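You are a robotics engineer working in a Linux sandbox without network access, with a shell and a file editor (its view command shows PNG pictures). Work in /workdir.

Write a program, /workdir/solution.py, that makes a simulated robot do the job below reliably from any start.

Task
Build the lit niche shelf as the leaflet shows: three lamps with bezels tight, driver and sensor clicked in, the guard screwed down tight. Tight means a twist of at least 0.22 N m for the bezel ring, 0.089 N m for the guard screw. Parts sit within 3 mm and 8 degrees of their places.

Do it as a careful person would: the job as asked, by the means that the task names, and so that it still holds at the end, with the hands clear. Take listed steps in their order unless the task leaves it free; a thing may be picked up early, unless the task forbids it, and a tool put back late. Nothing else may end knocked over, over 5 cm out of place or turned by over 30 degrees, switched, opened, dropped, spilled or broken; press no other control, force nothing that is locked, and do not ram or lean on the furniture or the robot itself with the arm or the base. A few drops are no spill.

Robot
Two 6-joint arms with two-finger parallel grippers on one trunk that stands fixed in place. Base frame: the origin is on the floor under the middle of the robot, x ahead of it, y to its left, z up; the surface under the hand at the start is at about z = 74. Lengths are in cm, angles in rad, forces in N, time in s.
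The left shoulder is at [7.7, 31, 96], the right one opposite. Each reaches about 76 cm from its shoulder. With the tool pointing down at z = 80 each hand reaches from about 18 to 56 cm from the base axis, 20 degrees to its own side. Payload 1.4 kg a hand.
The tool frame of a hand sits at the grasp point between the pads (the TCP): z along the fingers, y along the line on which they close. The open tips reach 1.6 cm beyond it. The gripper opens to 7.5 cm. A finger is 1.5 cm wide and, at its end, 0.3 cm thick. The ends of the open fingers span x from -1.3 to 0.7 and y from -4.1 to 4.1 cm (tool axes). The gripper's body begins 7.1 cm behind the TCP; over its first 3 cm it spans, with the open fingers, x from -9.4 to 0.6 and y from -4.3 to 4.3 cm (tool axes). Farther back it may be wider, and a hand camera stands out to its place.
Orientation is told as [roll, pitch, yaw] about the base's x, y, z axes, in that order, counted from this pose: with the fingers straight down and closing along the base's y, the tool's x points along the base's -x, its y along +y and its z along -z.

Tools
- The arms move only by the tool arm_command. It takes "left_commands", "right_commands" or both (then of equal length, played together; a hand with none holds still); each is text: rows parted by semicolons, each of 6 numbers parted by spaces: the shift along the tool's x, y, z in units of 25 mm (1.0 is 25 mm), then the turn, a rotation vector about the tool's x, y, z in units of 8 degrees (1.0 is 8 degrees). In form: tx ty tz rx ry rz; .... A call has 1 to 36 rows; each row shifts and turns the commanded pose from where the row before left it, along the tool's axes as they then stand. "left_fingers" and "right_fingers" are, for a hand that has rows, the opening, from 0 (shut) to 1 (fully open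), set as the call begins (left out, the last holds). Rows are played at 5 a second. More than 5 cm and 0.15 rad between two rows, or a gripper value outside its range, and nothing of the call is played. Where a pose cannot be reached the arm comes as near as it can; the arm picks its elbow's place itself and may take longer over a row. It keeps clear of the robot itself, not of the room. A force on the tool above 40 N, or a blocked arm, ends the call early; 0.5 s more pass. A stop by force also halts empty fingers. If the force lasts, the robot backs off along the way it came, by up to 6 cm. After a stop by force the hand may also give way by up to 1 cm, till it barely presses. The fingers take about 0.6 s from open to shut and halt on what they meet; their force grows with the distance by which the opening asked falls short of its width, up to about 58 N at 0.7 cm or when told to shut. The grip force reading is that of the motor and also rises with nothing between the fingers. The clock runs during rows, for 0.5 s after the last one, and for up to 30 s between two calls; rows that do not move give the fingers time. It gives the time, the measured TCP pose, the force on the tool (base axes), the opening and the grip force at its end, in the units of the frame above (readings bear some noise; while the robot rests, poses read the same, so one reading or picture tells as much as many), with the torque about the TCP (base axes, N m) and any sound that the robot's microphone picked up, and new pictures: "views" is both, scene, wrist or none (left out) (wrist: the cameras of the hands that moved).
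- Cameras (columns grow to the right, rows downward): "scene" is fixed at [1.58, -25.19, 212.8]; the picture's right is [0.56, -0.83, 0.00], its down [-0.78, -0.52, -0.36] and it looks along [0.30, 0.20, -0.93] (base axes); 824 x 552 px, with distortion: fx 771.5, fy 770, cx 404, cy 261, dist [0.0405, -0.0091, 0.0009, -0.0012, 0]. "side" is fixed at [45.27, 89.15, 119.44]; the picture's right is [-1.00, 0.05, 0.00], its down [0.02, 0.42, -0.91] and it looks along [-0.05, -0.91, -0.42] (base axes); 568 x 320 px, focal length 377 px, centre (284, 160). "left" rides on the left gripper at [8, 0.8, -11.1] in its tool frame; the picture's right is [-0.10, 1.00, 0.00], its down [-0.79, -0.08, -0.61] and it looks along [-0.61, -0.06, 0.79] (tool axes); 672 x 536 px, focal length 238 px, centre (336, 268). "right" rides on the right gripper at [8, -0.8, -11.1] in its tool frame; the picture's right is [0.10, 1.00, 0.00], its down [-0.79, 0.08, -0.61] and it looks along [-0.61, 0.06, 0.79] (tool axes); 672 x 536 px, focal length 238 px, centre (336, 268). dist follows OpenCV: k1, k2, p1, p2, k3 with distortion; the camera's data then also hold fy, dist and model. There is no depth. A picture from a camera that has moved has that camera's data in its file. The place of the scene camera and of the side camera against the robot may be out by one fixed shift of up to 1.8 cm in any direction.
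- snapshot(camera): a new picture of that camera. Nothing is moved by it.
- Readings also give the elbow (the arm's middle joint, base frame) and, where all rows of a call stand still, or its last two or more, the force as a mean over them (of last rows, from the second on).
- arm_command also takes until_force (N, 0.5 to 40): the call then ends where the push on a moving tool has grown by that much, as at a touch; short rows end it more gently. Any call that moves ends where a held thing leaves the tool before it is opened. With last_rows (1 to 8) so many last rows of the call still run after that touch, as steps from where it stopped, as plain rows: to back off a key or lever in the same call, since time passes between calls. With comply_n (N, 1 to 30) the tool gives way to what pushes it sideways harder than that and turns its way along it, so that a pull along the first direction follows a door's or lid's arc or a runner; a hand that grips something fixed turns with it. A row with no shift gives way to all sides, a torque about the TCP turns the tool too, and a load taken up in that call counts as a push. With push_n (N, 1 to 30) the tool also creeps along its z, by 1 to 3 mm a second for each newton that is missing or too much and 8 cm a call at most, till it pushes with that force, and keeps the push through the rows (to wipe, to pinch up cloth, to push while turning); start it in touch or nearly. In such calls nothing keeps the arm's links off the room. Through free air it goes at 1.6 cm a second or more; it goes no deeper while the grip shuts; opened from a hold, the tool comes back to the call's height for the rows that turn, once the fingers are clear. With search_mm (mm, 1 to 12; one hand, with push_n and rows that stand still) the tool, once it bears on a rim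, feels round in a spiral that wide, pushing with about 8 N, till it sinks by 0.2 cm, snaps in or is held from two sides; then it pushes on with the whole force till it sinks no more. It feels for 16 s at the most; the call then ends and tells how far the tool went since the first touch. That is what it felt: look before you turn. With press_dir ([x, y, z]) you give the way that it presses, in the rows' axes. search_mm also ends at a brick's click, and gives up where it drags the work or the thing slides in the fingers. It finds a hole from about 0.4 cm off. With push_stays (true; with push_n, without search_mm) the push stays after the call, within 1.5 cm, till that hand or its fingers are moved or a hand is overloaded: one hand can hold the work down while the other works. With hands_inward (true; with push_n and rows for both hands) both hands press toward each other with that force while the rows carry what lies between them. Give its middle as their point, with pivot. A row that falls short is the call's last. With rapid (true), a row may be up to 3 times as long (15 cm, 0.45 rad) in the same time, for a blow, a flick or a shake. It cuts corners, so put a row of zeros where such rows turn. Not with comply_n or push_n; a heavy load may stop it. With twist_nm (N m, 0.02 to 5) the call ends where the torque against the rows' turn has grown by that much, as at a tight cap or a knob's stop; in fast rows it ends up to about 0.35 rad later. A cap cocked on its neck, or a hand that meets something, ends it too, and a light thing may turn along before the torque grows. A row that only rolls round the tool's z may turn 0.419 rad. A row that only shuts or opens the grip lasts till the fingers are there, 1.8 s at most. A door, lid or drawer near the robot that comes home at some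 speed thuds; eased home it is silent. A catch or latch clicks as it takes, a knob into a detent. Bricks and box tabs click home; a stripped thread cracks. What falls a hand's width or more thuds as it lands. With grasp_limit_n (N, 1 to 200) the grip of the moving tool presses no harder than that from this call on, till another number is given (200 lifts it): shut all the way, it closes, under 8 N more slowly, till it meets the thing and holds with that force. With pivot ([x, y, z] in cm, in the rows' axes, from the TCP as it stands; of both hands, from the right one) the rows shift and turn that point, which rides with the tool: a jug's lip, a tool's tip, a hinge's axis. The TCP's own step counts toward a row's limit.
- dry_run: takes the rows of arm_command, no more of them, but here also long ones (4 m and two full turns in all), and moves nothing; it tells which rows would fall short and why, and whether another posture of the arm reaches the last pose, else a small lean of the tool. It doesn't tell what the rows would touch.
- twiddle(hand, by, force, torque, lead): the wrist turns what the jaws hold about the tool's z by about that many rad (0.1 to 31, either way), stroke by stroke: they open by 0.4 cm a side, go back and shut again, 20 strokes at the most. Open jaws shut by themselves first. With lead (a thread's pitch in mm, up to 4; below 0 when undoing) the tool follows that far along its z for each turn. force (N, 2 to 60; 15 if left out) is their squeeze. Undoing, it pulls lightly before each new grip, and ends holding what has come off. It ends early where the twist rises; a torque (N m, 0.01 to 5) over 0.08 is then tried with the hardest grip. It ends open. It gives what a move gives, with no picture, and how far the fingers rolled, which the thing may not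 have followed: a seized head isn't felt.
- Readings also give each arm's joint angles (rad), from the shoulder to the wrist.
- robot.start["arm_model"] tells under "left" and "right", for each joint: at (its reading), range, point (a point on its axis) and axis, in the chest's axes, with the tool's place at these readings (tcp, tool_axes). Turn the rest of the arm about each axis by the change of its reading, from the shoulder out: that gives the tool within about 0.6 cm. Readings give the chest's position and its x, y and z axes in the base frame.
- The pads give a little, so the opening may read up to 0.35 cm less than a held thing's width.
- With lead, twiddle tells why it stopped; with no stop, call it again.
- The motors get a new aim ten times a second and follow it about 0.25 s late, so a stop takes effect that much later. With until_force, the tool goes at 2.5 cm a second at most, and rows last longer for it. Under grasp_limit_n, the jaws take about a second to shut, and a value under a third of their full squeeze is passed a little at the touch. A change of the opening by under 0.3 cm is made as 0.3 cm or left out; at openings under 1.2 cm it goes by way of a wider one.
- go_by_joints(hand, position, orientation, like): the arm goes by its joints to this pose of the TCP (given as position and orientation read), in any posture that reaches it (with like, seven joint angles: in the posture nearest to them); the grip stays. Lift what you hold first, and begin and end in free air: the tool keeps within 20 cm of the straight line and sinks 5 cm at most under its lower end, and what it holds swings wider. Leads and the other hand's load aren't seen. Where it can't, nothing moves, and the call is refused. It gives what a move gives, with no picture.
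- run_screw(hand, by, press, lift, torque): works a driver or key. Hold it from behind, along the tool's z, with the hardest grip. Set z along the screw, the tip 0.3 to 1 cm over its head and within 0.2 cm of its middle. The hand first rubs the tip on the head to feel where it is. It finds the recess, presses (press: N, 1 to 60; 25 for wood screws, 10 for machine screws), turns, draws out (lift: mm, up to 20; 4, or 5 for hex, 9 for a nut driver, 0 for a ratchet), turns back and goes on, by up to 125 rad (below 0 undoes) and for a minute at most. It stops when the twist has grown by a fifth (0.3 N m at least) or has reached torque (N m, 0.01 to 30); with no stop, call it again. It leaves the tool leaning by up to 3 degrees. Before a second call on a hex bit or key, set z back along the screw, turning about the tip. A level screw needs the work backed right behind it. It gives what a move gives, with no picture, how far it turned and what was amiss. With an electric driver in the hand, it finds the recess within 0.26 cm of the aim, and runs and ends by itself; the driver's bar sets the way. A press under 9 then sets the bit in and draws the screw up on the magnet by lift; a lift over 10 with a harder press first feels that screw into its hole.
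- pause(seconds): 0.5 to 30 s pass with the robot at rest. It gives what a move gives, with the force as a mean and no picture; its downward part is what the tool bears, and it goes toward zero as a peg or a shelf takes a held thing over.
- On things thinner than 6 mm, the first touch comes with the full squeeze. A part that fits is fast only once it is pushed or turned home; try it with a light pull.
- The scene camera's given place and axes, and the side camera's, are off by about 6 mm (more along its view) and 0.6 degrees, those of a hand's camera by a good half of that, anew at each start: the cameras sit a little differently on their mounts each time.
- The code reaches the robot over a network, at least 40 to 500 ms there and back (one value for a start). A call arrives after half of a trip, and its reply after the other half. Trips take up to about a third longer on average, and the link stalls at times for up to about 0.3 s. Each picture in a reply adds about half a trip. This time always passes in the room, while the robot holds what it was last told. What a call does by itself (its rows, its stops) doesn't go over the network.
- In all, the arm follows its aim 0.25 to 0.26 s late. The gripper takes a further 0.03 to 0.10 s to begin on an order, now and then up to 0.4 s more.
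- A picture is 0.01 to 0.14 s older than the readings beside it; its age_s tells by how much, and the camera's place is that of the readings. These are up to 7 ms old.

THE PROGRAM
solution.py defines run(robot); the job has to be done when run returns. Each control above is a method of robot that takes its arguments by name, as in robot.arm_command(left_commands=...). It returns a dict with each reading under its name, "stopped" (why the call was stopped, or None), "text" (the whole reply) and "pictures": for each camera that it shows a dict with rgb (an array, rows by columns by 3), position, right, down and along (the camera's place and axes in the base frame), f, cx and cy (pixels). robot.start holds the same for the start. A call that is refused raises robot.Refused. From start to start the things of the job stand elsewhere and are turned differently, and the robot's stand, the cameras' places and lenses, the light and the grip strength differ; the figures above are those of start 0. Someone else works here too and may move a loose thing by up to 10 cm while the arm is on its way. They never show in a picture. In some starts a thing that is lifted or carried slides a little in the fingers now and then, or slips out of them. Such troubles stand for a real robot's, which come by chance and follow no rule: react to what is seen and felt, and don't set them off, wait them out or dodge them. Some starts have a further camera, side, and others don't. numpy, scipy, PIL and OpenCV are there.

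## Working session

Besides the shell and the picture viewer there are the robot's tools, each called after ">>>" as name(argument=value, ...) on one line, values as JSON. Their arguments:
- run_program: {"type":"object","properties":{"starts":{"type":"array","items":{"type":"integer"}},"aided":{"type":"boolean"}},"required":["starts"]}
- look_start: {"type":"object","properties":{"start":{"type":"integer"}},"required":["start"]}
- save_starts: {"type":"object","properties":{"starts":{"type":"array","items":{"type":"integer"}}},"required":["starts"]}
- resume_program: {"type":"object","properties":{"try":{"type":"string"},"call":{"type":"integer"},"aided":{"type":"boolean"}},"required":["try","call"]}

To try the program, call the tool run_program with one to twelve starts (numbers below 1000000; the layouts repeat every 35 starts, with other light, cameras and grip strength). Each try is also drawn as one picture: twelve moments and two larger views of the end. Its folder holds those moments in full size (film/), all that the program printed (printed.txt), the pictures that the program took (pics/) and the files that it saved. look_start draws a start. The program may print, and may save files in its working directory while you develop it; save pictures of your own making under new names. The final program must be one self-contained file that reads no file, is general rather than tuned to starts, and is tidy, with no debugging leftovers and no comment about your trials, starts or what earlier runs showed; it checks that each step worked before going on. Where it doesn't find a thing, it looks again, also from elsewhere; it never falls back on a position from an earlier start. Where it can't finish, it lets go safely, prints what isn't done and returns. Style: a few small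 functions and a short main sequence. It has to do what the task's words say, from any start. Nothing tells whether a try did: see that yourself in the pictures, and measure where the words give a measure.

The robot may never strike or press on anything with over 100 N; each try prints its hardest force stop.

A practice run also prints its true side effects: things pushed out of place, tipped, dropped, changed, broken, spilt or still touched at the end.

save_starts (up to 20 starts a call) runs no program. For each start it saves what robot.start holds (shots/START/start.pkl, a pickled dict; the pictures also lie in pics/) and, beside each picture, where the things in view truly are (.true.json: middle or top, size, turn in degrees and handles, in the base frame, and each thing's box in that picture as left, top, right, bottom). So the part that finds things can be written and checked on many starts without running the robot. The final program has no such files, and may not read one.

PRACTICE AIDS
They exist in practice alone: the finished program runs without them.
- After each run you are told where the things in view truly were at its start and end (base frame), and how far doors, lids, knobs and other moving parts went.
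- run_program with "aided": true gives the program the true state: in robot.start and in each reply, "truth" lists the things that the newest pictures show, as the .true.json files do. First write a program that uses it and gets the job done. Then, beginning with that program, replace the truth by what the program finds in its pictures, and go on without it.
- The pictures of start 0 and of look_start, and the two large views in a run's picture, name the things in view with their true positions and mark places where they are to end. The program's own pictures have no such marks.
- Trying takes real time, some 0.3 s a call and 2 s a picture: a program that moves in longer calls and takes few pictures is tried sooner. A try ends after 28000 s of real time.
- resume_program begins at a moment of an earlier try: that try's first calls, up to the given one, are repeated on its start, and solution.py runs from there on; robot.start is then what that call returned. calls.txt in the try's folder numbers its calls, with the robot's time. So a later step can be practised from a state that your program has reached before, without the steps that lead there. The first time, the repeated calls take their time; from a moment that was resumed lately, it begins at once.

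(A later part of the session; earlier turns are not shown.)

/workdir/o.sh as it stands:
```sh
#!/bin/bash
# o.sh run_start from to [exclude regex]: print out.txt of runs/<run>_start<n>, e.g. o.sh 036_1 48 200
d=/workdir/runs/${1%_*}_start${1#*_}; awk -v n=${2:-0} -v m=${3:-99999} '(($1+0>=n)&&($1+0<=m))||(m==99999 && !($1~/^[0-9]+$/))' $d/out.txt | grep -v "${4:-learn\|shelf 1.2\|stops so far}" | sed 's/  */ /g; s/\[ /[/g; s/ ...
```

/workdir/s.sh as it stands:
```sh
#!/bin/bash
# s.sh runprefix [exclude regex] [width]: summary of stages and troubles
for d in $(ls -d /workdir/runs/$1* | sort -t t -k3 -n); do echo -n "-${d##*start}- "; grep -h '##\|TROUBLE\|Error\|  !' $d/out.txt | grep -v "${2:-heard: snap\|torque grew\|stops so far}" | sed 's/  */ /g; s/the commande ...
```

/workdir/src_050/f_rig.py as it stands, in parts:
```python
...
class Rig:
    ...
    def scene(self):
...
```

>>> run_program(starts=[82,83,84,85,87,88,89,90,91,92,93,111], aided=true)

```text
start 82: the program ran to its end; ended at 3414 s after 1435 calls; force stops 0; side effects: none; picture: runs/050_start82/film.png
truly, at the start (base frame, cm): niche shelf middle [50.9, 11.3, 75.4], turned 152.0 degrees; lamp housing middle [42.5, 50.0, 76.2], turned -90.0 degrees; light module middle [54.3, 50.0, 76.1], turned -98.0 degrees; diffuser middle [72.4, 41.3, 74.6], turned 176.0 degrees; lamp housing middle [42.5, 41.0, 76.2], turned -90.0 degrees; light module middle [50.2, 37.4, 76.1], turned 180.0 degrees; diffuser middle [59.7, 38.5, 75.5], turned -1.0 degrees; lamp housing middle [42.5, 32.0, 76.2], turned -90.0 degrees; light module middle [52.2, 32.0, 76.2], turned -90.0 degrees; diffuser middle [66.8, 30.6, 75.2], turned 166.0 degrees; driver guard middle [55.8, -16.8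, 75.5], turned -92.0 degrees; bezel ring middle [40.9, -10.4, 76.0], turned -92.0 degrees; bezel ring middle [40.6, -19.4, 76.0], turned -92.0 degrees; bezel ring middle [42.8, -27.5, 76.0], turned 8.0 degrees; plug-in driver middle [48.8, -14.5, 76.6], turned -92.0 degrees; touch sensor middle [50.0, -33.4, 75.1], turned 35.0 degrees
truly, at the end (base frame, cm): niche shelf middle [37.9, 10.2, 75.4], turned 90.0 degrees; lamp housing middle [41.5, 19.8, 76.7], turned 91.0 degrees; light module middle [42.2, 19.8, 77.7], turned -91.0 degrees; diffuser middle [42.2, 19.8, 78.6], turned -162.0 degrees; lamp housing middle [41.4, 10.2, 76.7], turned 90.0 degrees; light module middle [42.0, 0.5, 77.7], turned -91.0 degrees; diffuser middle [42.1, 0.5, 78.6], turned -57.0 degrees; lamp housing middle [41.4, 0.6, 76.7], turned 89.0 degrees; light module middle [42.1, 10.2, 77.7], turned 89.0 degrees; diffuser middle [42.2, 10.2, 78.6], turned -162.0 degrees; driver guard middle [33.1, 7.1, 77.4], turned -90.0 degrees; bezel ring middle [42.2, 19.8, 78.3], turned -93.0 degrees; bezel ring middle [42.0, 0.6, 78.3], turned 142.0 degrees; bezel ring middle [42.1, 10.2, 78.3], turned 17.0 degrees; plug-in driver middle [33.1, 7.1, 76.2], turned 90.0 degrees; touch sensor middle [33.2, 21.1, 76.7], turned 130.0 degrees

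start 83: the program ran to its end; ended at 3277 s after 1320 calls; force stops 0; side effects: none; picture: runs/050_start83/film.png
truly, at the start (base frame, cm): niche shelf middle [41.2, 2.7, 75.4], turned -160.0 degrees; lamp housing middle [32.5, 45.0, 76.2], turned -90.0 degrees; light module middle [40.9, 49.2, 75.5], turned 75.0 degrees; diffuser middle [50.2, 45.0, 75.5], turned -90.0 degrees; lamp housing middle [32.5, 36.0, 76.2], turned -90.0 degrees; light module middle [40.6, 33.2, 76.1], turned -147.0 degrees; diffuser middle [52.2, 35.6, 75.5], turned -9.0 degrees; lamp housing middle [32.5, 27.0, 76.2], turned -90.0 degrees; light module middle [42.2, 27.0, 76.2], turned -90.0 degrees; diffuser middle [64.4, 30.9, 74.6], turned -92.0 degrees; driver guard middle [46.1, -22.8, 75.5], turned -90.0 degrees; bezel ring middle [31.0, -17.0, 76.0], turned -90.0 degrees; bezel ring middle [31.0, -26.0, 76.0], turned -90.0 degrees; bezel ring middle [27.6, -35.2, 76.0], turned -13.0 degrees; plug-in driver middle [38.4, -24.2, 76.6], turned -107.0 degrees; touch sensor middle [25.6, -24.2, 75.1], turned -6.0 degrees
truly, at the end (base frame, cm): niche shelf middle [31.8, 4.5, 75.4], turned 89.0 degrees; lamp housing middle [35.5, 14.0, 76.7], turned 88.0 degrees; light module middle [36.2, 14.0, 77.7], turned 88.0 degrees; diffuser middle [36.2, 14.0, 78.6], turned -16.0 degrees; lamp housing middle [35.4, 4.4, 76.7], turned 88.0 degrees; light module middle [35.8, -5.3, 77.7], turned -93.0 degrees; diffuser middle [36.1, 4.3, 78.6], turned 87.0 degrees; lamp housing middle [35.2, -5.2, 76.7], turned 88.0 degrees; light module middle [36.0, 4.3, 77.7], turned -92.0 degrees; diffuser middle [35.8, -5.2, 78.6], turned -155.0 degrees; driver guard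 middle [27.0, 1.4, 77.4], turned -91.0 degrees; bezel ring middle [36.0, 4.3, 78.3], turned 164.0 degrees; bezel ring middle [36.2, 13.9, 78.3], turned 17.0 degrees; bezel ring middle [35.8, -5.3, 78.3], turned -4.0 degrees; plug-in driver middle [27.0, 1.3, 76.2], turned 89.0 degrees; touch sensor middle [27.2, 15.3, 76.7], turned 144.0 degrees

start 84: the program ran to its end; ended at 3137 s after 1291 calls; force stops 0; side effects: none; picture: runs/050_start84/film.png
truly, at the start (base frame, cm): niche shelf middle [42.4, 3.4, 75.4], turned -90.0 degrees; lamp housing middle [26.2, 47.5, 76.1], turned -34.0 degrees; light module middle [44.2, 48.0, 76.1], turned -160.0 degrees; diffuser middle [51.6, 47.4, 75.5], turned -7.0 degrees; lamp housing middle [32.5, 36.0, 76.2], turned -90.0 degrees; light module middle [46.5, 38.1, 76.1], turned -175.0 degrees; diffuser middle [55.4, 39.5, 75.5], turned -3.0 degrees; lamp housing middle [32.5, 27.0, 76.2], turned -90.0 degrees; light module middle [40.2, 23.0, 75.9], turned -177.0 degrees; diffuser middle [55.0, 26.9, 75.5], turned 99.0 degrees; driver guard middle [46.1, -22.8, 75.5], turned -90.0 degrees; bezel ring middle [31.0, -17.0, 76.0], turned -90.0 degrees; bezel ring middle [31.0, -26.0, 76.0], turned -90.0 degrees; bezel ring middle [30.7, -39.3, 75.9], turned -90.0 degrees; plug-in driver middle [39.0, -20.8, 76.6], turned -90.0 degrees; touch sensor middle [43.7, -36.4, 76.0], turned -37.0 degrees
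truly, at the end (base frame, cm): niche shelf middle [32.1, 4.6, 75.4], turned -89.0 degrees; lamp housing middle [28.7, -5.0, 76.7], turned -90.0 degrees; light module middle [28.1, -5.0, 77.7], turned 89.0 degrees; diffuser middle [28.1, -5.0, 78.6], turned 147.0 degrees; lamp housing middle [28.6, 4.6, 76.7], turned -90.0 degrees; light module middle [27.9, 4.6, 77.7], turned 90.0 degrees; diffuser middle [27.9, 4.7, 78.6], turned 167.0 degrees; lamp housing middle [28.4, 14.2, 76.7], turned -90.0 degrees; light module middle [27.7, 14.2, 77.7], turned 91.0 degrees; diffuser middle [27.7, 14.2, 78.6], turned 73.0 degrees; driver guard middle [36.8, 7.9, 77.4], turned -89.0 degrees; bezel ring middle [27.7, 14.2, 78.3], turned -32.0 degrees; bezel ring middle [27.9, 4.6, 78.3], turned -57.0 degrees; bezel ring middle [28.1, -5.0, 78.3], turned -63.0 degrees; plug-in driver middle [36.9, 7.9, 76.2], turned -89.0 degrees; touch sensor middle [37.1, -6.1, 76.7], turned -6.0 degrees

start 85: the program ran to its end; ended at 3025 s after 1314 calls; force stops 0; side effects: none; picture: runs/050_start85/film.png
truly, at the start (base frame, cm): niche shelf middle [52.6, -4.4, 75.4], turned 7.0 degrees; lamp housing middle [31.4, 43.1, 76.0], turned -56.0 degrees; light module middle [46.3, 42.9, 76.1], turned -144.0 degrees; diffuser middle [55.7, 40.3, 75.5], turned -93.0 degrees; lamp housing middle [37.5, 32.2, 76.2], turned -93.0 degrees; light module middle [36.7, 23.3, 76.1], turned 176.0 degrees; diffuser middle [57.4, 33.1, 75.5], turned -111.0 degrees; lamp housing middle [60.6, 13.2, 75.3], turned 145.0 degrees; light module middle [43.2, 23.8, 76.1], turned -130.0 degrees; diffuser middle [70.1, 25.8, 74.6], turned -75.0 degrees; driver guard middle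 [51.1, -27.8, 75.5], turned -90.0 degrees; bezel ring middle [36.0, -22.0, 76.0], turned -90.0 degrees; bezel ring middle [36.0, -31.0, 76.0], turned -90.0 degrees; bezel ring middle [36.0, -40.0, 76.0], turned -90.0 degrees; plug-in driver middle [44.0, -25.8, 76.6], turned -90.0 degrees; touch sensor middle [41.9, -40.5, 76.0], turned -176.0 degrees
truly, at the end (base frame, cm): niche shelf middle [33.8, 0.8, 75.4], turned 91.0 degrees; lamp housing middle [37.1, 10.4, 76.7], turned 90.0 degrees; light module middle [37.8, 10.4, 77.7], turned -90.0 degrees; diffuser middle [37.8, 10.3, 78.6], turned 15.0 degrees; lamp housing middle [37.3, 0.8, 76.7], turned 90.0 degrees; light module middle [38.0, 0.8, 77.7], turned 90.0 degrees; diffuser middle [38.0, 0.8, 78.6], turned 6.0 degrees; lamp housing middle [37.6, -8.8, 76.7], turned 90.0 degrees; light module middle [38.2, -8.8, 77.7], turned -90.0 degrees; diffuser middle [38.3, -8.7, 78.6], turned -146.0 degrees; driver guard middle [29.0, -2.5, 77.4], turned -89.0 degrees; bezel ring middle [38.2, -8.8, 78.3], turned -169.0 degrees; bezel ring middle [37.8, 10.4, 78.3], turned -91.0 degrees; bezel ring middle [38.0, 0.8, 78.3], turned -73.0 degrees; plug-in driver middle [29.1, -2.5, 76.2], turned 91.0 degrees; touch sensor middle [28.8, 11.4, 76.7], turned -68.0 degrees

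start 87: the program ran to its end; ended at 3161 s after 1294 calls; force stops 0; side effects: none; picture: runs/050_start87/film.png
truly, at the start (base frame, cm): niche shelf middle [53.5, 4.7, 75.4], turned 42.0 degrees; lamp housing middle [30.2, 43.9, 75.8], turned 95.0 degrees; light module middle [53.4, 49.4, 75.5], turned -57.0 degrees; diffuser middle [71.7, 35.9, 74.6], turned 145.0 degrees; lamp housing middle [37.5, 36.0, 76.2], turned -90.0 degrees; light module middle [47.7, 37.7, 76.2], turned 68.0 degrees; diffuser middle [55.2, 36.0, 75.5], turned -90.0 degrees; lamp housing middle [37.5, 27.0, 76.2], turned -90.0 degrees; light module middle [45.0, 28.7, 76.1], turned 83.0 degrees; diffuser middle [59.1, 26.8, 75.5], turned -152.0 degrees; driver guard middle [51.1, -22.8, 75.5], turned -90.0 degrees; bezel ring middle [36.0, -17.0, 76.0], turned -90.0 degrees; bezel ring middle [36.8, -24.4, 76.0], turned -94.0 degrees; bezel ring middle [37.5, -39.2, 76.0], turned -36.0 degrees; plug-in driver middle [44.0, -20.8, 76.6], turned -90.0 degrees; touch sensor middle [49.1, -43.2, 75.1], turned -146.0 degrees
truly, at the end (base frame, cm): niche shelf middle [34.0, 4.2, 75.4], turned 90.0 degrees; lamp housing middle [37.6, 13.7, 76.7], turned 88.0 degrees; light module middle [38.2, 13.8, 77.7], turned 89.0 degrees; diffuser middle [38.3, 13.7, 78.6], turned -76.0 degrees; lamp housing middle [37.5, 4.2, 76.7], turned 89.0 degrees; light module middle [38.1, -5.5, 77.7], turned -91.0 degrees; diffuser middle [38.2, 4.2, 78.6], turned 20.0 degrees; lamp housing middle [37.5, -5.5, 76.7], turned 89.0 degrees; light module middle [38.2, 4.2, 77.7], turned 89.0 degrees; diffuser middle [38.1, -5.5, 78.6], turned -14.0 degrees; driver guard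 middle [29.2, 1.1, 77.4], turned -90.0 degrees; bezel ring middle [38.2, -5.5, 78.3], turned 166.0 degrees; bezel ring middle [38.2, 4.1, 78.3], turned 158.0 degrees; bezel ring middle [38.3, 13.7, 78.3], turned 105.0 degrees; plug-in driver middle [29.2, 1.0, 76.2], turned 89.0 degrees; touch sensor middle [29.3, 15.0, 76.7], turned 17.0 degrees

start 88: the program ran to its end; ended at 4602 s after 2059 calls; force stops 0; side effects: none; picture: runs/050_start88/film.png
truly, at the start (base frame, cm): niche shelf middle [35.1, -5.3, 75.4], turned -91.0 degrees; lamp housing middle [26.9, 34.5, 76.2], turned -89.0 degrees; light module middle [36.7, 34.7, 76.2], turned -89.0 degrees; diffuser middle [61.6, 24.2, 74.6], turned -74.0 degrees; lamp housing middle [27.1, 25.5, 76.2], turned -89.0 degrees; light module middle [38.1, 29.3, 76.1], turned 14.0 degrees; diffuser middle [44.9, 25.9, 75.5], turned -89.0 degrees; lamp housing middle [27.4, 16.5, 76.2], turned -89.0 degrees; light module middle [40.5, 14.9, 76.1], turned -33.0 degrees; diffuser middle [55.0, 11.9, 74.6], turned 36.0 degrees; driver guard middle [41.1, -32.8, 75.5], turned -90.0 degrees; bezel ring middle [52.0, -18.9, 75.1], turned 127.0 degrees; bezel ring middle [25.8, -27.6, 76.0], turned -6.0 degrees; bezel ring middle [23.0, -35.9, 76.0], turned -12.0 degrees; plug-in driver middle [34.4, -28.1, 76.6], turned 76.0 degrees; touch sensor middle [32.0, -46.6, 76.0], turned -36.0 degrees
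truly, at the end (base frame, cm): niche shelf middle [31.7, -3.7, 75.4], turned -89.0 degrees; lamp housing middle [28.3, -13.4, 76.7], turned -89.0 degrees; light module middle [27.3, 5.8, 77.7], turned -89.0 degrees; diffuser middle [27.6, -13.4, 78.6], turned -157.0 degrees; lamp housing middle [28.1, -3.8, 76.7], turned -90.0 degrees; light module middle [27.7, -13.4, 77.7], turned -90.0 degrees; diffuser middle [27.4, -3.8, 78.6], turned 121.0 degrees; lamp housing middle [27.9, 5.8, 76.7], turned -90.0 degrees; light module middle [27.5, -3.8, 77.7], turned -91.0 degrees; diffuser middle [27.4, 5.8, 78.6], turned 11.0 degrees; driver guard middle [36.4, -0.6, 77.4], turned 91.0 degrees; bezel ring middle [27.3, 5.8, 78.3], turned -69.0 degrees; bezel ring middle [27.6, -13.4, 78.3], turned -103.0 degrees; bezel ring middle [27.5, -3.8, 78.3], turned 47.0 degrees; plug-in driver middle [36.4, -0.5, 76.2], turned -89.0 degrees; touch sensor middle [36.6, -14.5, 76.7], turned 13.0 degrees
EXC

start 89: the program ran to its end; ended at 4600 s after 1941 calls; force stops 0; side effects: none; picture: runs/050_start89/film.png
truly, at the start (base frame, cm): niche shelf middle [52.5, 0.0, 75.4], turned -156.0 degrees; lamp housing middle [42.0, 37.9, 76.2], turned -90.0 degrees; light module middle [50.9, 39.0, 76.2], turned -30.0 degrees; diffuser middle [59.7, 37.9, 75.5], turned -90.0 degrees; lamp housing middle [42.0, 28.9, 76.2], turned -90.0 degrees; light module middle [51.2, 26.3, 76.2], turned 70.0 degrees; diffuser middle [64.1, 30.4, 75.5], turned 141.0 degrees; lamp housing middle [41.9, 19.9, 76.2], turned -90.0 degrees; light module middle [49.2, 19.7, 76.1], turned -162.0 degrees; diffuser middle [71.2, 19.6, 74.6], turned 140.0 degrees;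 driver guard middle [56.1, -27.8, 75.5], turned -90.0 degrees; bezel ring middle [41.0, -22.0, 76.0], turned -90.0 degrees; bezel ring middle [41.0, -31.0, 76.0], turned -90.0 degrees; bezel ring middle [36.9, -39.1, 76.0], turned -57.0 degrees; plug-in driver middle [49.0, -25.8, 76.6], turned -90.0 degrees; touch sensor middle [50.0, -34.6, 76.0], turned -52.0 degrees
truly, at the end (base frame, cm): niche shelf middle [37.7, -1.1, 75.4], turned 89.0 degrees; lamp housing middle [42.4, -49.6, 75.3], turned 14.0 degrees; light module middle [42.6, -50.2, 76.2], turned -165.0 degrees; diffuser middle [42.6, -50.2, 77.1], turned 142.0 degrees; lamp housing middle [41.2, -1.3, 76.7], turned 88.0 degrees; light module middle [41.9, -1.3, 77.7], turned 88.0 degrees; diffuser middle [41.9, -1.2, 78.6], turned 98.0 degrees; lamp housing middle [41.0, -10.8, 76.7], turned 87.0 degrees; light module middle [41.7, -10.9, 77.7], turned 87.0 degrees; diffuser middle [41.7, -10.9, 78.6], turned 102.0 degrees; driver guard middle [56.1, -27.8, 75.5], turned -90.0 degrees; bezel ring middle [41.7, -10.9, 78.3], turned 147.0 degrees; bezel ring middle [41.8, -1.3, 78.3], turned 161.0 degrees; bezel ring middle [42.6, -50.2, 77.3], turned -131.0 degrees; plug-in driver middle [49.0, -25.8, 76.6], turned -90.0 degrees; touch sensor middle [50.0, -34.6, 76.0], turned -52.0 degrees
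EXC

start 90: the program ran to its end; ended at 4601 s after 2033 calls; force stops 0; side effects: none; picture: runs/050_start90/film.png
truly, at the start (base frame, cm): niche shelf middle [48.5, 9.6, 75.4], turned 0.0 degrees; lamp housing middle [30.9, 52.6, 76.0], turned -45.0 degrees; light module middle [46.1, 55.5, 75.2], turned 136.0 degrees; diffuser middle [59.7, 51.2, 75.5], turned -170.0 degrees; lamp housing middle [37.5, 41.0, 76.2], turned -90.0 degrees; light module middle [46.7, 37.6, 76.1], turned -7.0 degrees; diffuser middle [55.2, 41.0, 75.5], turned -90.0 degrees; lamp housing middle [37.5, 32.0, 76.2], turned -90.0 degrees; light module middle [50.8, 25.0, 75.2], turned 125.0 degrees; diffuser middle [71.8, 35.6, 74.6], turned -143.0 degrees; driver guard middle [52.1, -22.9, 75.5], turned 86.0 degrees; bezel ring middle [36.2, -5.0, 75.1], turned -163.0 degrees; bezel ring middle [36.0, -21.0, 76.0], turned -90.0 degrees; bezel ring middle [33.2, -32.5, 75.9], turned 15.0 degrees; plug-in driver middle [44.0, -15.8, 76.6], turned -90.0 degrees; touch sensor middle [57.1, -38.0, 75.1], turned -102.0 degrees
truly, at the end (base frame, cm): niche shelf middle [33.7, 9.5, 76.7], turned 91.0 degrees; lamp housing middle [37.1, 19.3, 77.2], turned 91.0 degrees; light module middle [37.8, 19.3, 78.2], turned 91.0 degrees; diffuser middle [38.0, 9.8, 79.9], turned -139.0 degrees; lamp housing middle [37.3, 9.7, 78.0], turned 91.0 degrees; light module middle [38.0, 9.7, 79.0], turned -89.0 degrees; diffuser middle [38.2, 0.3, 80.7], turned -180.0 degrees; lamp housing middle [37.5, 0.1, 78.8], turned 90.0 degrees; light module middle [38.2, 0.2, 79.8], turned 89.0 degrees; diffuser middle [37.8, 19.3, 79.1], turned 96.0 degrees; driver guard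 middle [52.1, -22.9, 75.5], turned 86.0 degrees; bezel ring middle [36.2, -5.1, 75.2], turned -163.0 degrees; bezel ring middle [38.1, 0.2, 80.4], turned -94.0 degrees; bezel ring middle [33.1, -32.5, 75.9], turned 17.0 degrees; plug-in driver middle [44.0, -15.8, 76.6], turned -90.0 degrees; touch sensor middle [57.1, -38.0, 75.1], turned -102.0 degrees
EXC

start 91: the program ran to its end; ended at 3125 s after 1313 calls; force stops 1, the hardest at 40 N; side effects: none; picture: runs/050_start91/film.png
truly, at the start (base frame, cm): niche shelf middle [49.9, 8.3, 75.4], turned 14.0 degrees; lamp housing middle [37.5, 50.0, 76.2], turned -90.0 degrees; light module middle [48.4, 50.1, 76.2], turned -170.0 degrees; diffuser middle [57.4, 49.7, 75.5], turned 29.0 degrees; lamp housing middle [37.5, 41.0, 76.2], turned -90.0 degrees; light module middle [35.5, 24.9, 75.2], turned 169.0 degrees; diffuser middle [50.9, 39.9, 75.5], turned -17.0 degrees; lamp housing middle [60.3, 40.1, 76.2], turned -111.0 degrees; light module middle [51.8, 29.5, 76.1], turned -103.0 degrees; diffuser middle [63.4, 27.3, 74.6], turned 111.0 degrees; driver guard middle [51.1, -17.8, 75.5], turned -90.0 degrees; bezel ring middle [38.0, -11.0, 76.0], turned -179.0 degrees; bezel ring middle [36.0, -21.0, 76.0], turned -90.0 degrees; bezel ring middle [38.1, -33.1, 76.0], turned -92.0 degrees; plug-in driver middle [44.0, -15.8, 76.6], turned -90.0 degrees; touch sensor middle [43.8, -24.8, 76.0], turned 5.0 degrees
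truly, at the end (base frame, cm): niche shelf middle [33.9, 9.8, 75.4], turned 90.0 degrees; lamp housing middle [37.4, 19.4, 76.7], turned 90.0 degrees; light module middle [38.1, 19.5, 77.7], turned 90.0 degrees; diffuser middle [38.1, 9.8, 78.6], turned -66.0 degrees; lamp housing middle [37.5, 9.8, 76.7], turned 90.0 degrees; light module middle [38.2, 0.1, 77.7], turned 89.0 degrees; diffuser middle [38.1, 19.5, 78.6], turned 62.0 degrees; lamp housing middle [37.5, 0.2, 76.7], turned 89.0 degrees; light module middle [38.1, 9.9, 77.7], turned 90.0 degrees; diffuser middle [38.2, 0.2, 78.6], turned 39.0 degrees; driver guard middle [29.1, 6.7, 77.4], turned -90.0 degrees; bezel ring middle [38.1, 9.8, 78.3], turned -5.0 degrees; bezel ring middle [38.1, 0.2, 78.3], turned 175.0 degrees; bezel ring middle [38.0, 19.4, 78.3], turned -87.0 degrees; plug-in driver middle [29.1, 6.6, 76.2], turned 90.0 degrees; touch sensor middle [29.0, 20.6, 76.7], turned 117.0 degrees

start 92: the program ran to its end; ended at 3109 s after 1303 calls; force stops 0; side effects: none; picture: runs/050_start92/film.png
truly, at the start (base frame, cm): niche shelf middle [54.2, 0.5, 75.4], turned -164.0 degrees; lamp housing middle [42.5, 40.0, 76.2], turned -90.0 degrees; light module middle [52.2, 40.0, 76.2], turned -90.0 degrees; diffuser middle [80.1, 27.8, 74.6], turned 149.0 degrees; lamp housing middle [42.5, 31.0, 76.2], turned -90.0 degrees; light module middle [53.3, 27.1, 76.1], turned 114.0 degrees; diffuser middle [62.9, 32.3, 75.5], turned 2.0 degrees; lamp housing middle [42.5, 22.0, 76.2], turned -90.0 degrees; light module middle [54.0, 19.0, 76.1], turned 69.0 degrees; diffuser middle [63.9, 22.6, 75.5], turned -55.0 degrees; driver guard middle [56.1, -27.8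, 75.5], turned -90.0 degrees; bezel ring middle [41.9, -22.9, 76.0], turned -157.0 degrees; bezel ring middle [41.0, -31.0, 76.0], turned -90.0 degrees; bezel ring middle [42.4, -44.5, 75.9], turned 121.0 degrees; plug-in driver middle [49.0, -25.8, 76.6], turned -90.0 degrees; touch sensor middle [51.7, -47.9, 75.1], turned -56.0 degrees
truly, at the end (base frame, cm): niche shelf middle [37.9, 1.0, 75.4], turned 89.0 degrees; lamp housing middle [41.6, 10.5, 76.7], turned 87.0 degrees; light module middle [42.1, 0.9, 77.7], turned -92.0 degrees; diffuser middle [42.2, 10.5, 78.6], turned 76.0 degrees; lamp housing middle [41.4, 0.9, 76.7], turned 88.0 degrees; light module middle [41.9, -8.7, 77.7], turned 87.0 degrees; diffuser middle [42.0, 0.9, 78.6], turned -47.0 degrees; lamp housing middle [41.2, -8.7, 76.7], turned 87.0 degrees; light module middle [42.3, 10.4, 77.7], turned 87.0 degrees; diffuser middle [41.9, -8.7, 78.6], turned -88.0 degrees; driver guard middle [33.0, -2.0, 77.4], turned -92.0 degrees; bezel ring middle [41.8, -8.7, 78.3], turned 81.0 degrees; bezel ring middle [42.1, 0.9, 78.3], turned 162.0 degrees; bezel ring middle [42.3, 10.5, 78.3], turned -114.0 degrees; plug-in driver middle [33.0, -2.1, 76.2], turned 89.0 degrees; touch sensor middle [33.3, 11.9, 76.7], turned -167.0 degrees

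start 93: the program ran to its end; ended at 3167 s after 1289 calls; force stops 0; side effects: none; picture: runs/050_start93/film.png
truly, at the start (base frame, cm): niche shelf middle [41.8, -5.0, 75.4], turned 9.0 degrees; lamp housing middle [32.5, 40.0, 76.2], turned -90.0 degrees; light module middle [45.7, 42.1, 76.1], turned -60.0 degrees; diffuser middle [61.4, 31.8, 74.6], turned 152.0 degrees; lamp housing middle [32.5, 31.0, 76.2], turned -90.0 degrees; light module middle [48.8, 22.9, 76.1], turned 144.0 degrees; diffuser middle [49.5, 34.4, 75.5], turned -36.0 degrees; lamp housing middle [33.4, 14.4, 75.3], turned 31.0 degrees; light module middle [39.5, 29.6, 76.1], turned 73.0 degrees; diffuser middle [57.1, 17.9, 75.1], turned -14.0 degrees; driver guard middle [46.6, -27.2, 75.5], turned -91.0 degrees; bezel ring middle [31.6, -21.2, 76.0], turned -91.0 degrees; bezel ring middle [31.4, -30.2, 76.0], turned -91.0 degrees; bezel ring middle [37.8, -43.8, 75.9], turned 65.0 degrees; plug-in driver middle [39.5, -25.1, 76.6], turned -91.0 degrees; touch sensor middle [47.9, -42.0, 76.0], turned 100.0 degrees
truly, at the end (base frame, cm): niche shelf middle [31.8, 0.5, 75.4], turned 92.0 degrees; lamp housing middle [34.9, 10.2, 76.7], turned 92.0 degrees; light module middle [36.0, 0.6, 77.7], turned -89.0 degrees; diffuser middle [36.0, 0.6, 78.6], turned 68.0 degrees; lamp housing middle [35.3, 0.6, 76.7], turned 92.0 degrees; light module middle [36.4, -8.9, 77.7], turned -89.0 degrees; diffuser middle [35.6, 10.3, 78.6], turned 52.0 degrees; lamp housing middle [35.7, -9.0, 76.7], turned 91.0 degrees; light module middle [35.6, 10.3, 77.7], turned 91.0 degrees; diffuser middle [36.4, -8.9, 78.6], turned -59.0 degrees; driver guard middle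 [27.1, -2.8, 77.4], turned -87.0 degrees; bezel ring middle [36.0, 0.6, 78.3], turned 175.0 degrees; bezel ring middle [35.6, 10.3, 78.3], turned -95.0 degrees; bezel ring middle [36.4, -8.9, 78.3], turned 151.0 degrees; plug-in driver middle [27.1, -2.9, 76.2], turned 92.0 degrees; touch sensor middle [26.6, 11.1, 76.7], turned -151.0 degrees

start 111: the program ran to its end; ended at 4606 s after 1646 calls; force stops 0; side effects: none; picture: runs/050_start111/film.png
truly, at the start (base frame, cm): niche shelf middle [52.9, 12.1, 75.4], turned 2.0 degrees; lamp housing middle [41.6, 49.6, 76.2], turned -86.0 degrees; light module middle [50.2, 54.3, 75.5], turned 112.0 degrees; diffuser middle [59.3, 50.7, 75.5], turned -86.0 degrees; lamp housing middle [42.2, 40.6, 76.2], turned -86.0 degrees; light module middle [54.4, 41.4, 76.1], turned 57.0 degrees; diffuser middle [62.8, 41.9, 75.5], turned -23.0 degrees; lamp housing middle [42.8, 31.6, 76.2], turned -86.0 degrees; light module middle [56.0, 32.3, 76.1], turned -114.0 degrees; diffuser middle [62.8, 33.4, 75.5], turned -87.0 degrees; driver guard middle [56.1, -17.8, 75.5], turned -90.0 degrees; bezel ring middle [41.0, -12.0, 76.0], turned -90.0 degrees; bezel ring middle [41.0, -21.0, 76.0], turned -90.0 degrees; bezel ring middle [41.6, -32.8, 76.0], turned 109.0 degrees; plug-in driver middle [48.7, -18.7, 76.6], turned -92.0 degrees; touch sensor middle [49.5, -28.5, 76.1], turned -90.0 degrees
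truly, at the end (base frame, cm): niche shelf middle [38.3, 9.7, 75.4], turned 90.0 degrees; lamp housing middle [41.7, 19.3, 76.7], turned 90.0 degrees; light module middle [42.4, 19.4, 77.7], turned -89.0 degrees; diffuser middle [42.4, 19.4, 78.6], turned -61.0 degrees; lamp housing middle [41.8, 9.7, 76.7], turned 89.0 degrees; light module middle [42.4, 9.7, 77.7], turned 89.0 degrees; diffuser middle [42.5, 9.6, 78.6], turned -114.0 degrees; lamp housing middle [41.9, 0.1, 76.7], turned 90.0 degrees; light module middle [42.5, 0.1, 77.7], turned -90.0 degrees; diffuser middle [42.6, 0.1, 78.6], turned -145.0 degrees; driver guard middle [33.5, 6.6, 77.4], turned 90.0 degrees; bezel ring middle [42.5, 0.1, 78.3], turned -106.0 degrees; bezel ring middle [42.4, 9.7, 78.3], turned -94.0 degrees; bezel ring middle [42.4, 19.3, 78.3], turned 109.0 degrees; plug-in driver middle [33.5, 6.5, 76.2], turned 90.0 degrees; touch sensor middle [33.4, 20.5, 76.7], turned -46.0 degrees
EXC
```

```bash
cd /workdir && ./s.sh 050 | cut -c1-420 | head -120
```

```text
-82- calibrate:45 move_shelf:89 housing0:72 housing1:66 housing2:79 module0:72 module1:62 module2:64 diffuser0:61 diffuser1:101 diffuser2:134 ring0:76 fix-ring:178 ring1:75 fix-ring:177 ring2:71 fix-ring:164 sensor0:66 fix-sensor:32 driver0:66 fix-driver:30 guard0:60 screw0:244 
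 998 TROUBLE the guard screw does not go in
screw1:405 fix-screw:386 fix-screw:531 
-83- calibrate:45 move_shelf:88 housing0:73 housing1:76 housing2:74 module0:66 module1:60 
 212 TROUBLE the light module does not sit right
module2:218 diffuser0:62 diffuser1:64 diffuser2:65 ring0:76 fix-ring:174 ring1:72 fix-ring:182 ring2:60 fix-ring:182 sensor0:69 fix-sensor:30 driver0:68 fix-driver:29 
 805 ! 1871.2 right [' the held thing left the tool; ']
 805 TROUBLE the right arm was stopped:  the held thing left the tool; 
guard0:110 screw0:143 
 960 TROUBLE the fingers met something beside the guard screw
screw1:324 fix-screw:450 fix-screw:406 
-84- calibrate:46 move_shelf:144 housing0:58 housing1:66 housing2:65 module0:64 module1:66 module2:80 diffuser0:63 diffuser1:74 diffuser2:70 ring0:61 fix-ring:190 ring1:62 fix-ring:186 ring2:56 fix-ring:182 sensor0:59 fix-sensor:25 driver0:63 fix-driver:30 guard0:57 screw0:104 
 858 TROUBLE the fingers did not get the guard screw
screw1:278 fix-screw:551 fix-screw:429 
-85- calibrate:43 move_shelf:96 housing0:63 housing1:67 housing2:65 module0:58 module1:60 module2:75 diffuser0:62 diffuser1:73 diffuser2:93 ring0:80 fix-ring:157 ring1:81 fix-ring:170 ring2:83 fix-ring:163 sensor0:61 fix-sensor:31 driver0:64 fix-driver:33 guard0:56 screw0:296 screw1:173 fix-screw:381 fix-screw:429 
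-87- calibrate:46 move_shelf:88 housing0:70 housing1:64 housing2:59 module0:67 module1:68 module2:83 diffuser0:70 diffuser1:81 diffuser2:151 ring0:88 fix-ring:170 ring1:62 fix-ring:175 ring2:61 fix-ring:173 
 751 TROUBLE the touch sensor has moved in the fingers
sensor0:275 fix-sensor:27 driver0:68 fix-driver:36 guard0:61 screw0:88 screw1:262 fix-screw:352 fix-screw:406 
-88- calibrate:42 move_shelf:105 housing0:58 housing1:56 housing2:55 module0:62 module1:60 module2:66 diffuser0:64 diffuser1:71 diffuser2:76 ring0:66 fix-ring:166 ring1:136 fix-ring:156 ring2:121 fix-ring:159 sensor0:169 fix-sensor:19 driver0:56 fix-driver:22 guard0:61 
 893 TROUBLE the fingers did not get the guard screw
 962 TROUBLE the guard screw is not where it was
screw0:445 
1376 TROUBLE no hand reaches far enough
1534 TROUBLE the fingers did not get the guard screw
1605 TROUBLE the guard screw is not where it was
 try: _persist(rig, step, *a); say('##', name, 'OK', round(now(rig) - t))
 if reply.get('time_s', 0) > LIMIT[0]: raise KeyError('time limit')
KeyError: 'time limit'
-89- calibrate:44 move_shelf:83 housing0:65 housing1:70 
 115 ! 302.5 left [' the held thing left the tool; ']
 115 TROUBLE the left arm was stopped:  the held thing left the tool; 
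housing2:102 module0:71 module1:65 module2:61 diffuser0:63 diffuser1:77 diffuser2:89 ring0:58 fix-ring:158 ring1:61 fix-ring:159 
 611 TROUBLE the bezel ring does not go in
ring2:188 
 640 TROUBLE the diffuser is not where it was
 649 TROUBLE no hand reaches far enough
diffuser2:71 
 683 TROUBLE the fingers did not get the light module
module2:156 
 944 TROUBLE no loose lamp housing is in sight
1043 TROUBLE no loose lamp housing is in sight
1241 TROUBLE no loose lamp housing is in sight
1331 TROUBLE no loose lamp housing is in sight
1427 TROUBLE no loose lamp housing is in sight
1460 TROUBLE no hand reaches far enough
1553 TROUBLE no loose lamp housing is in sight
1644 TROUBLE no loose lamp housing is in sight
1734 TROUBLE no loose lamp housing is in sight
1827 TROUBLE no loose lamp housing is in sight
1917 TROUBLE no loose lamp housing is in sight
 try: _persist(rig, step, *a); say('##', name, 'OK', round(now(rig) - t))
 if reply.get('time_s', 0) > LIMIT[0]: raise KeyError('time limit')
KeyError: 'time limit'
-90- calibrate:44 move_shelf:102 housing0:64 
 101 TROUBLE no hand reaches far enough
 107 TROUBLE in recovery the shelf is not in sight
 108 TROUBLE in recovery the shelf is not in sight
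 109 TROUBLE in recovery the shelf is not in sight
 112 TROUBLE no hand reaches far enough
 118 TROUBLE in recovery the shelf is not in sight
 119 TROUBLE in recovery the shelf is not in sight
 120 TROUBLE in recovery the shelf is not in sight
 147 TROUBLE the lamp housing has moved in the fingers
 158 TROUBLE in recovery the shelf is not in sight
 159 TROUBLE in recovery the shelf is not in sight
 160 TROUBLE in recovery the shelf is not in sight
housing1:273 housing2:237 module0:59 module1:61 module2:72 diffuser0:104 diffuser1:63 diffuser2:58 ring0:61 fix-ring:167 
 749 TROUBLE no loose bezel ring is in sight
 755 TROUBLE in recovery the shelf is not in sight
 756 TROUBLE in recovery the shelf is not in sight
 757 TROUBLE in recovery the shelf is not in sight
 890 TROUBLE no loose bezel ring is in sight
 896 TROUBLE in recovery the shelf is not in sight
 897 TROUBLE in recovery the shelf is not in sight
 898 TROUBLE in recovery the shelf is not in sight
1085 TROUBLE no loose bezel ring is in sight
1091 TROUBLE in recovery the shelf is not in sight
1092 TROUBLE in recovery the shelf is not in sight
1093 TROUBLE in recovery the shelf is not in sight
1191 TROUBLE no loose bezel ring is in sight
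1197 TROUBLE in recovery the shelf is not in sight
1198 TROUBLE in recovery the shelf is not in sight
1199 TROUBLE in recovery the shelf is not in sight
1295 TROUBLE no loose bezel ring is in sight
1301 TROUBLE in recovery the shelf is not in sight
1302 TROUBLE in recovery the shelf is not in sight
1303 TROUBLE in recovery the shelf is not in sight
1403 TROUBLE no loose bezel ring is in sight
1409 TROUBLE in recovery the shelf is not in sight
1410 TROUBLE in recovery the shelf is not in sight
1411 TROUBLE in recovery the shelf is not in sight
1515 TROUBLE no loose bezel ring is in sight
1521 TROUBLE in recovery the shelf is not in sight
1522 TROUBLE in recovery the shelf is not in sight
1523 TROUBLE in recovery the shelf is not in sight
1623 TROUBLE no loose bezel ring is in sight
1629 TROUBLE in recovery the shelf is not in sight
1630 TROUBLE in recovery the shelf is not in sight
1631 TROUBLE in recovery the shelf is not in sight
1737 TROUBLE no loose bezel ring is in sight
1743 TROUBLE in recovery the shelf is not in sight
1744 TROUBLE in recovery the shelf is not in sight
1745 TROUBLE in recovery the shelf is not in sight
1845 TROUBLE no loose bezel ring is in sight
1851 TROUBLE in recovery the shelf is not in sight
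1852 TROUBLE in recovery the shelf is not in sight
1853 TROUBLE in recovery the shelf is not in sight
1951 TROUBLE no loose bezel ring is in sight
1957 TROUBLE in recovery the shelf is not in sight
1958 TROUBLE in recovery the shelf is not in sight
1959 TROUBLE in recovery the shelf is not in sight
 try: _persist(rig, step, *a); say('##', name, 'OK', round(now(rig) - t))
 if reply.get('time_s', 0) > LIMIT[0]: raise KeyError('time limit')
KeyError: 'time limit'
-91- calibrate:46 move_shelf:156 housing0:74 housing1:72 housing2:71 module0:68 module1:80 module2:64 diffuser0:61 diffuser1:70 diffuser2:83 ring0:65 fix-ring:180 ring1:78 fix-ring:166 ring2:88 fix-ring:178 sensor0:64 fix-sensor:34 driver0:70 fix-driver:31 guard0:56 screw0:185 screw1:142 fix-screw:383 
1297 ! 3083.8 left [' the force on the tool passed its limit at 40 N (the readings are from after the stop); ']
fix-screw:557 
-92- calibrate:44 move_shelf:85 housing0:68 housing1:67 housing2:70 module0:67 module1:69 module2:70 diffuser0:60 diffuser1:78 diffuser2:214 ring0:56 fix-ring:164 ring1:60 fix-ring:167 ring2:94 fix-ring:164 sensor0:160 fix-sensor:27 driver0:62 fix-driver:31 guard0:55 screw0:199 screw1:127 fix-screw:434 fix-screw:409 
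-93- calibrate:46 move_shelf:150 housing0:66 housing1:71 housing2:73 module0:66 module1:73 module2:72 diffuser0:64 diffuser1:76 diffuser2:86 ring0:66 fix-ring:172 ring1:62 fix-ring:184 ring2:56 fix-ring:194 sensor0:60 fix-sensor:31 
 741 ! 1705.4 right [' the held thing left the tool; ']
```

```bash
cd /workdir && ./s.sh 050_start93 | cut -c1-300 | tail -8; ./s.sh 050_start111 | cut -c1-420; ./o.sh 050_90 0 104 'learn\|shelf 1.2\|stops so far\|rehearse\|load' 150 | head -50; python3 - <<'E'
import cv2,glob,os,numpy as np
fs=sorted(glob.glob('runs/050_start90/pics/*scene.png'),key=lambda f:int(os.path.basename(f).split('_')[0]))
print([os.path.basename(f).split('_')[0] for f in fs][:8])
cv2.imwrite('v/a.png',np.hstack([cv2.imread(fs[1]),cv2.imread(fs[3])]))
E
```

```text
-93- calibrate:46 move_shelf:150 housing0:66 housing1:71 housing2:73 module0:66 module1:73 module2:72 diffuser0:64 diffuser1:76 diffuser2:86 ring0:66 fix-ring:172 ring1:62 fix-ring:184 ring2:56 fix-ring:194 sensor0:60 fix-sensor:31 
 741 ! 1705.4 right [' the held thing left the tool; ']
 741 TROUBLE the right arm was stopped:  the held thing left the tool; 
driver0:114 fix-driver:30 guard0:59 
 883 TROUBLE the guard screw is not where it was
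screw0:205 
 912 TROUBLE the guard screw has moved in the fingers
screw1:156 fix-screw:423 fix-screw:500 
-111- calibrate:50 
 28 ! 92.6 right [' the held thing left the tool; ']
 28 TROUBLE the right arm was stopped:  the held thing left the tool; 
 45 ! 139.8 right [' the held thing left the tool; ']
 45 TROUBLE the right arm was stopped:  the held thing left the tool; 
move_shelf:248 housing0:74 housing1:78 housing2:71 module0:72 module1:101 module2:91 diffuser0:68 diffuser1:89 diffuser2:90 ring0:68 fix-ring:203 ring1:69 fix-ring:201 ring2:76 fix-ring:202 sensor0:79 fix-sensor:28 driver0:76 fix-driver:37 guard0:75 
 904 TROUBLE the guard screw is not where it was
screw0:402 
1197 TROUBLE no loose guard screw is in sight
1436 TROUBLE no loose guard screw is in sight
 try: _persist(rig, step, *a); say('##', name, 'OK', round(now(rig) - t))
 if reply.get('time_s', 0) > LIMIT[0]: raise KeyError('time limit')
KeyError: 'time limit'
 0 ===== calibrate at 0 18:35:43 cpu 1
 0 camera left 0.9662162162162162 [0.5 0.1 -0.6 -0. 0. -0.]
 0 camera right 0.9459459459459459 [0.3 0.2 -0.3 0. 0. 0.]
 3 scene shelf 0.5902439024390244
 5 shelf 9 351 0.95
 7 shelf 9 348 0.93
 9 shelf 9 313 0.98
 13 shelf 9 338 0.93
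 15 shelf 9 370 0.9
 17 shelf 9 323 0.98
 17 ## calibrate OK 44
 17 ===== move_shelf at 44 18:36:52 cpu 6
 17 goal [33. 8.5 76.8] 1.5707963267948966 from [48.3 9.3 76.8] 0.002002752174483437
 20 plan shelf [48.3 9.3 76.8] tilt 0.0 right direct 6.5 best 6.5 take 2.1 hand tilt 30.0 None
 26 lowered [1.9 0.7 4.6 0.4 -0.2 -0.]
 30 shut 4.76 47.3
 31 lifted 6.907325403246887 4.7 [-6.4, -6.8, -8.8] [-0.6 -0.6 5.1]
 52 ## move_shelf OK 102
 52 ===== housing0 at 146 18:39:40 cpu 15
 57 examine lamp housing left [36. 32.3 76.2] 0.85 [-0.3 -0.6 -1.] tilt 0.0
 57 plan lamp housing [35.7 31.7 76.5] tilt 0.0 left direct 1.7 best 1.7 take 1.6 hand tilt 0.0 None
 59 track lamp housing 0.94 [0.2 0.1 -0.5] tilt 0.0
 62 track lamp housing 0.83 [0.3 -0.1 -0.1] tilt 0.0
 63 lowered [0.4 0.6 -0.1 0. -0.3 0.2]
 65 shut 4.88 27.8
 72 off seat [0.3 -0.8 -0.5] [0.2 0.1 -0.]
 73 off seat [0.1 -0. -0.1] [0.1 0.1 -0.]
 77 track lamp housing 0.94 [0.1 0.1 0.] tilt 0.0
 77 check lamp housing [0.6 1. 0.] 0.08831674001172019 [0.3 0.1 0.7]
 77 ## housing0 OK 64
 77 ===== housing1 at 210 18:41:19 cpu 24
 82 examine lamp housing left [36. 41.7 76.2] 0.87 [0.1 -1.6 -1.2] tilt 0.0
 82 plan lamp housing [36.1 40.1 76.3] tilt 0.0 left direct 7.1 best 4.1 take 0.0 hand tilt 0.0 (array([46.8, 12.8, 76.6]), np.float64(0.0))
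 84 track lamp housing 0.84 [-0.2 0.2 -0.] tilt 0.0
 87 track lamp housing 0.76 [0.3 -0.1 -0.4] tilt 0.0
 88 lowered [-0.6 -0.6 -0.2 0. 0.2 0.1]
 90 shut 4.86 26.8
 101 examine lamp housing left [46.6 12.8 75.] 0.84 [-0.5 -0.1 -1.6] tilt 0.0
 101 plan lamp housing [46.1 12.8 74.7] tilt 0.0 left direct 18.1 best 18.1 take 16.8 hand tilt 12.0 None
 101 TROUBLE no hand reaches far enough
 File "solution.py", line 2576, in run
 try: _run(Tape(robot))
 ~~~~^^^^^^^^^^^^^
 File "solution.py", line 2490, in run
 build(rig)
 ~~~~~^^^^^
 File "solution.py", line 2483, in build
 persist(rig, step, *arguments)
 ~~~~~~~^^^^^^^^^^^^^^^^^^^^^^^
 File "solution.py", line 2570, in persist
['000', '003', '026', '074', '105', '127', '136', '137']
```

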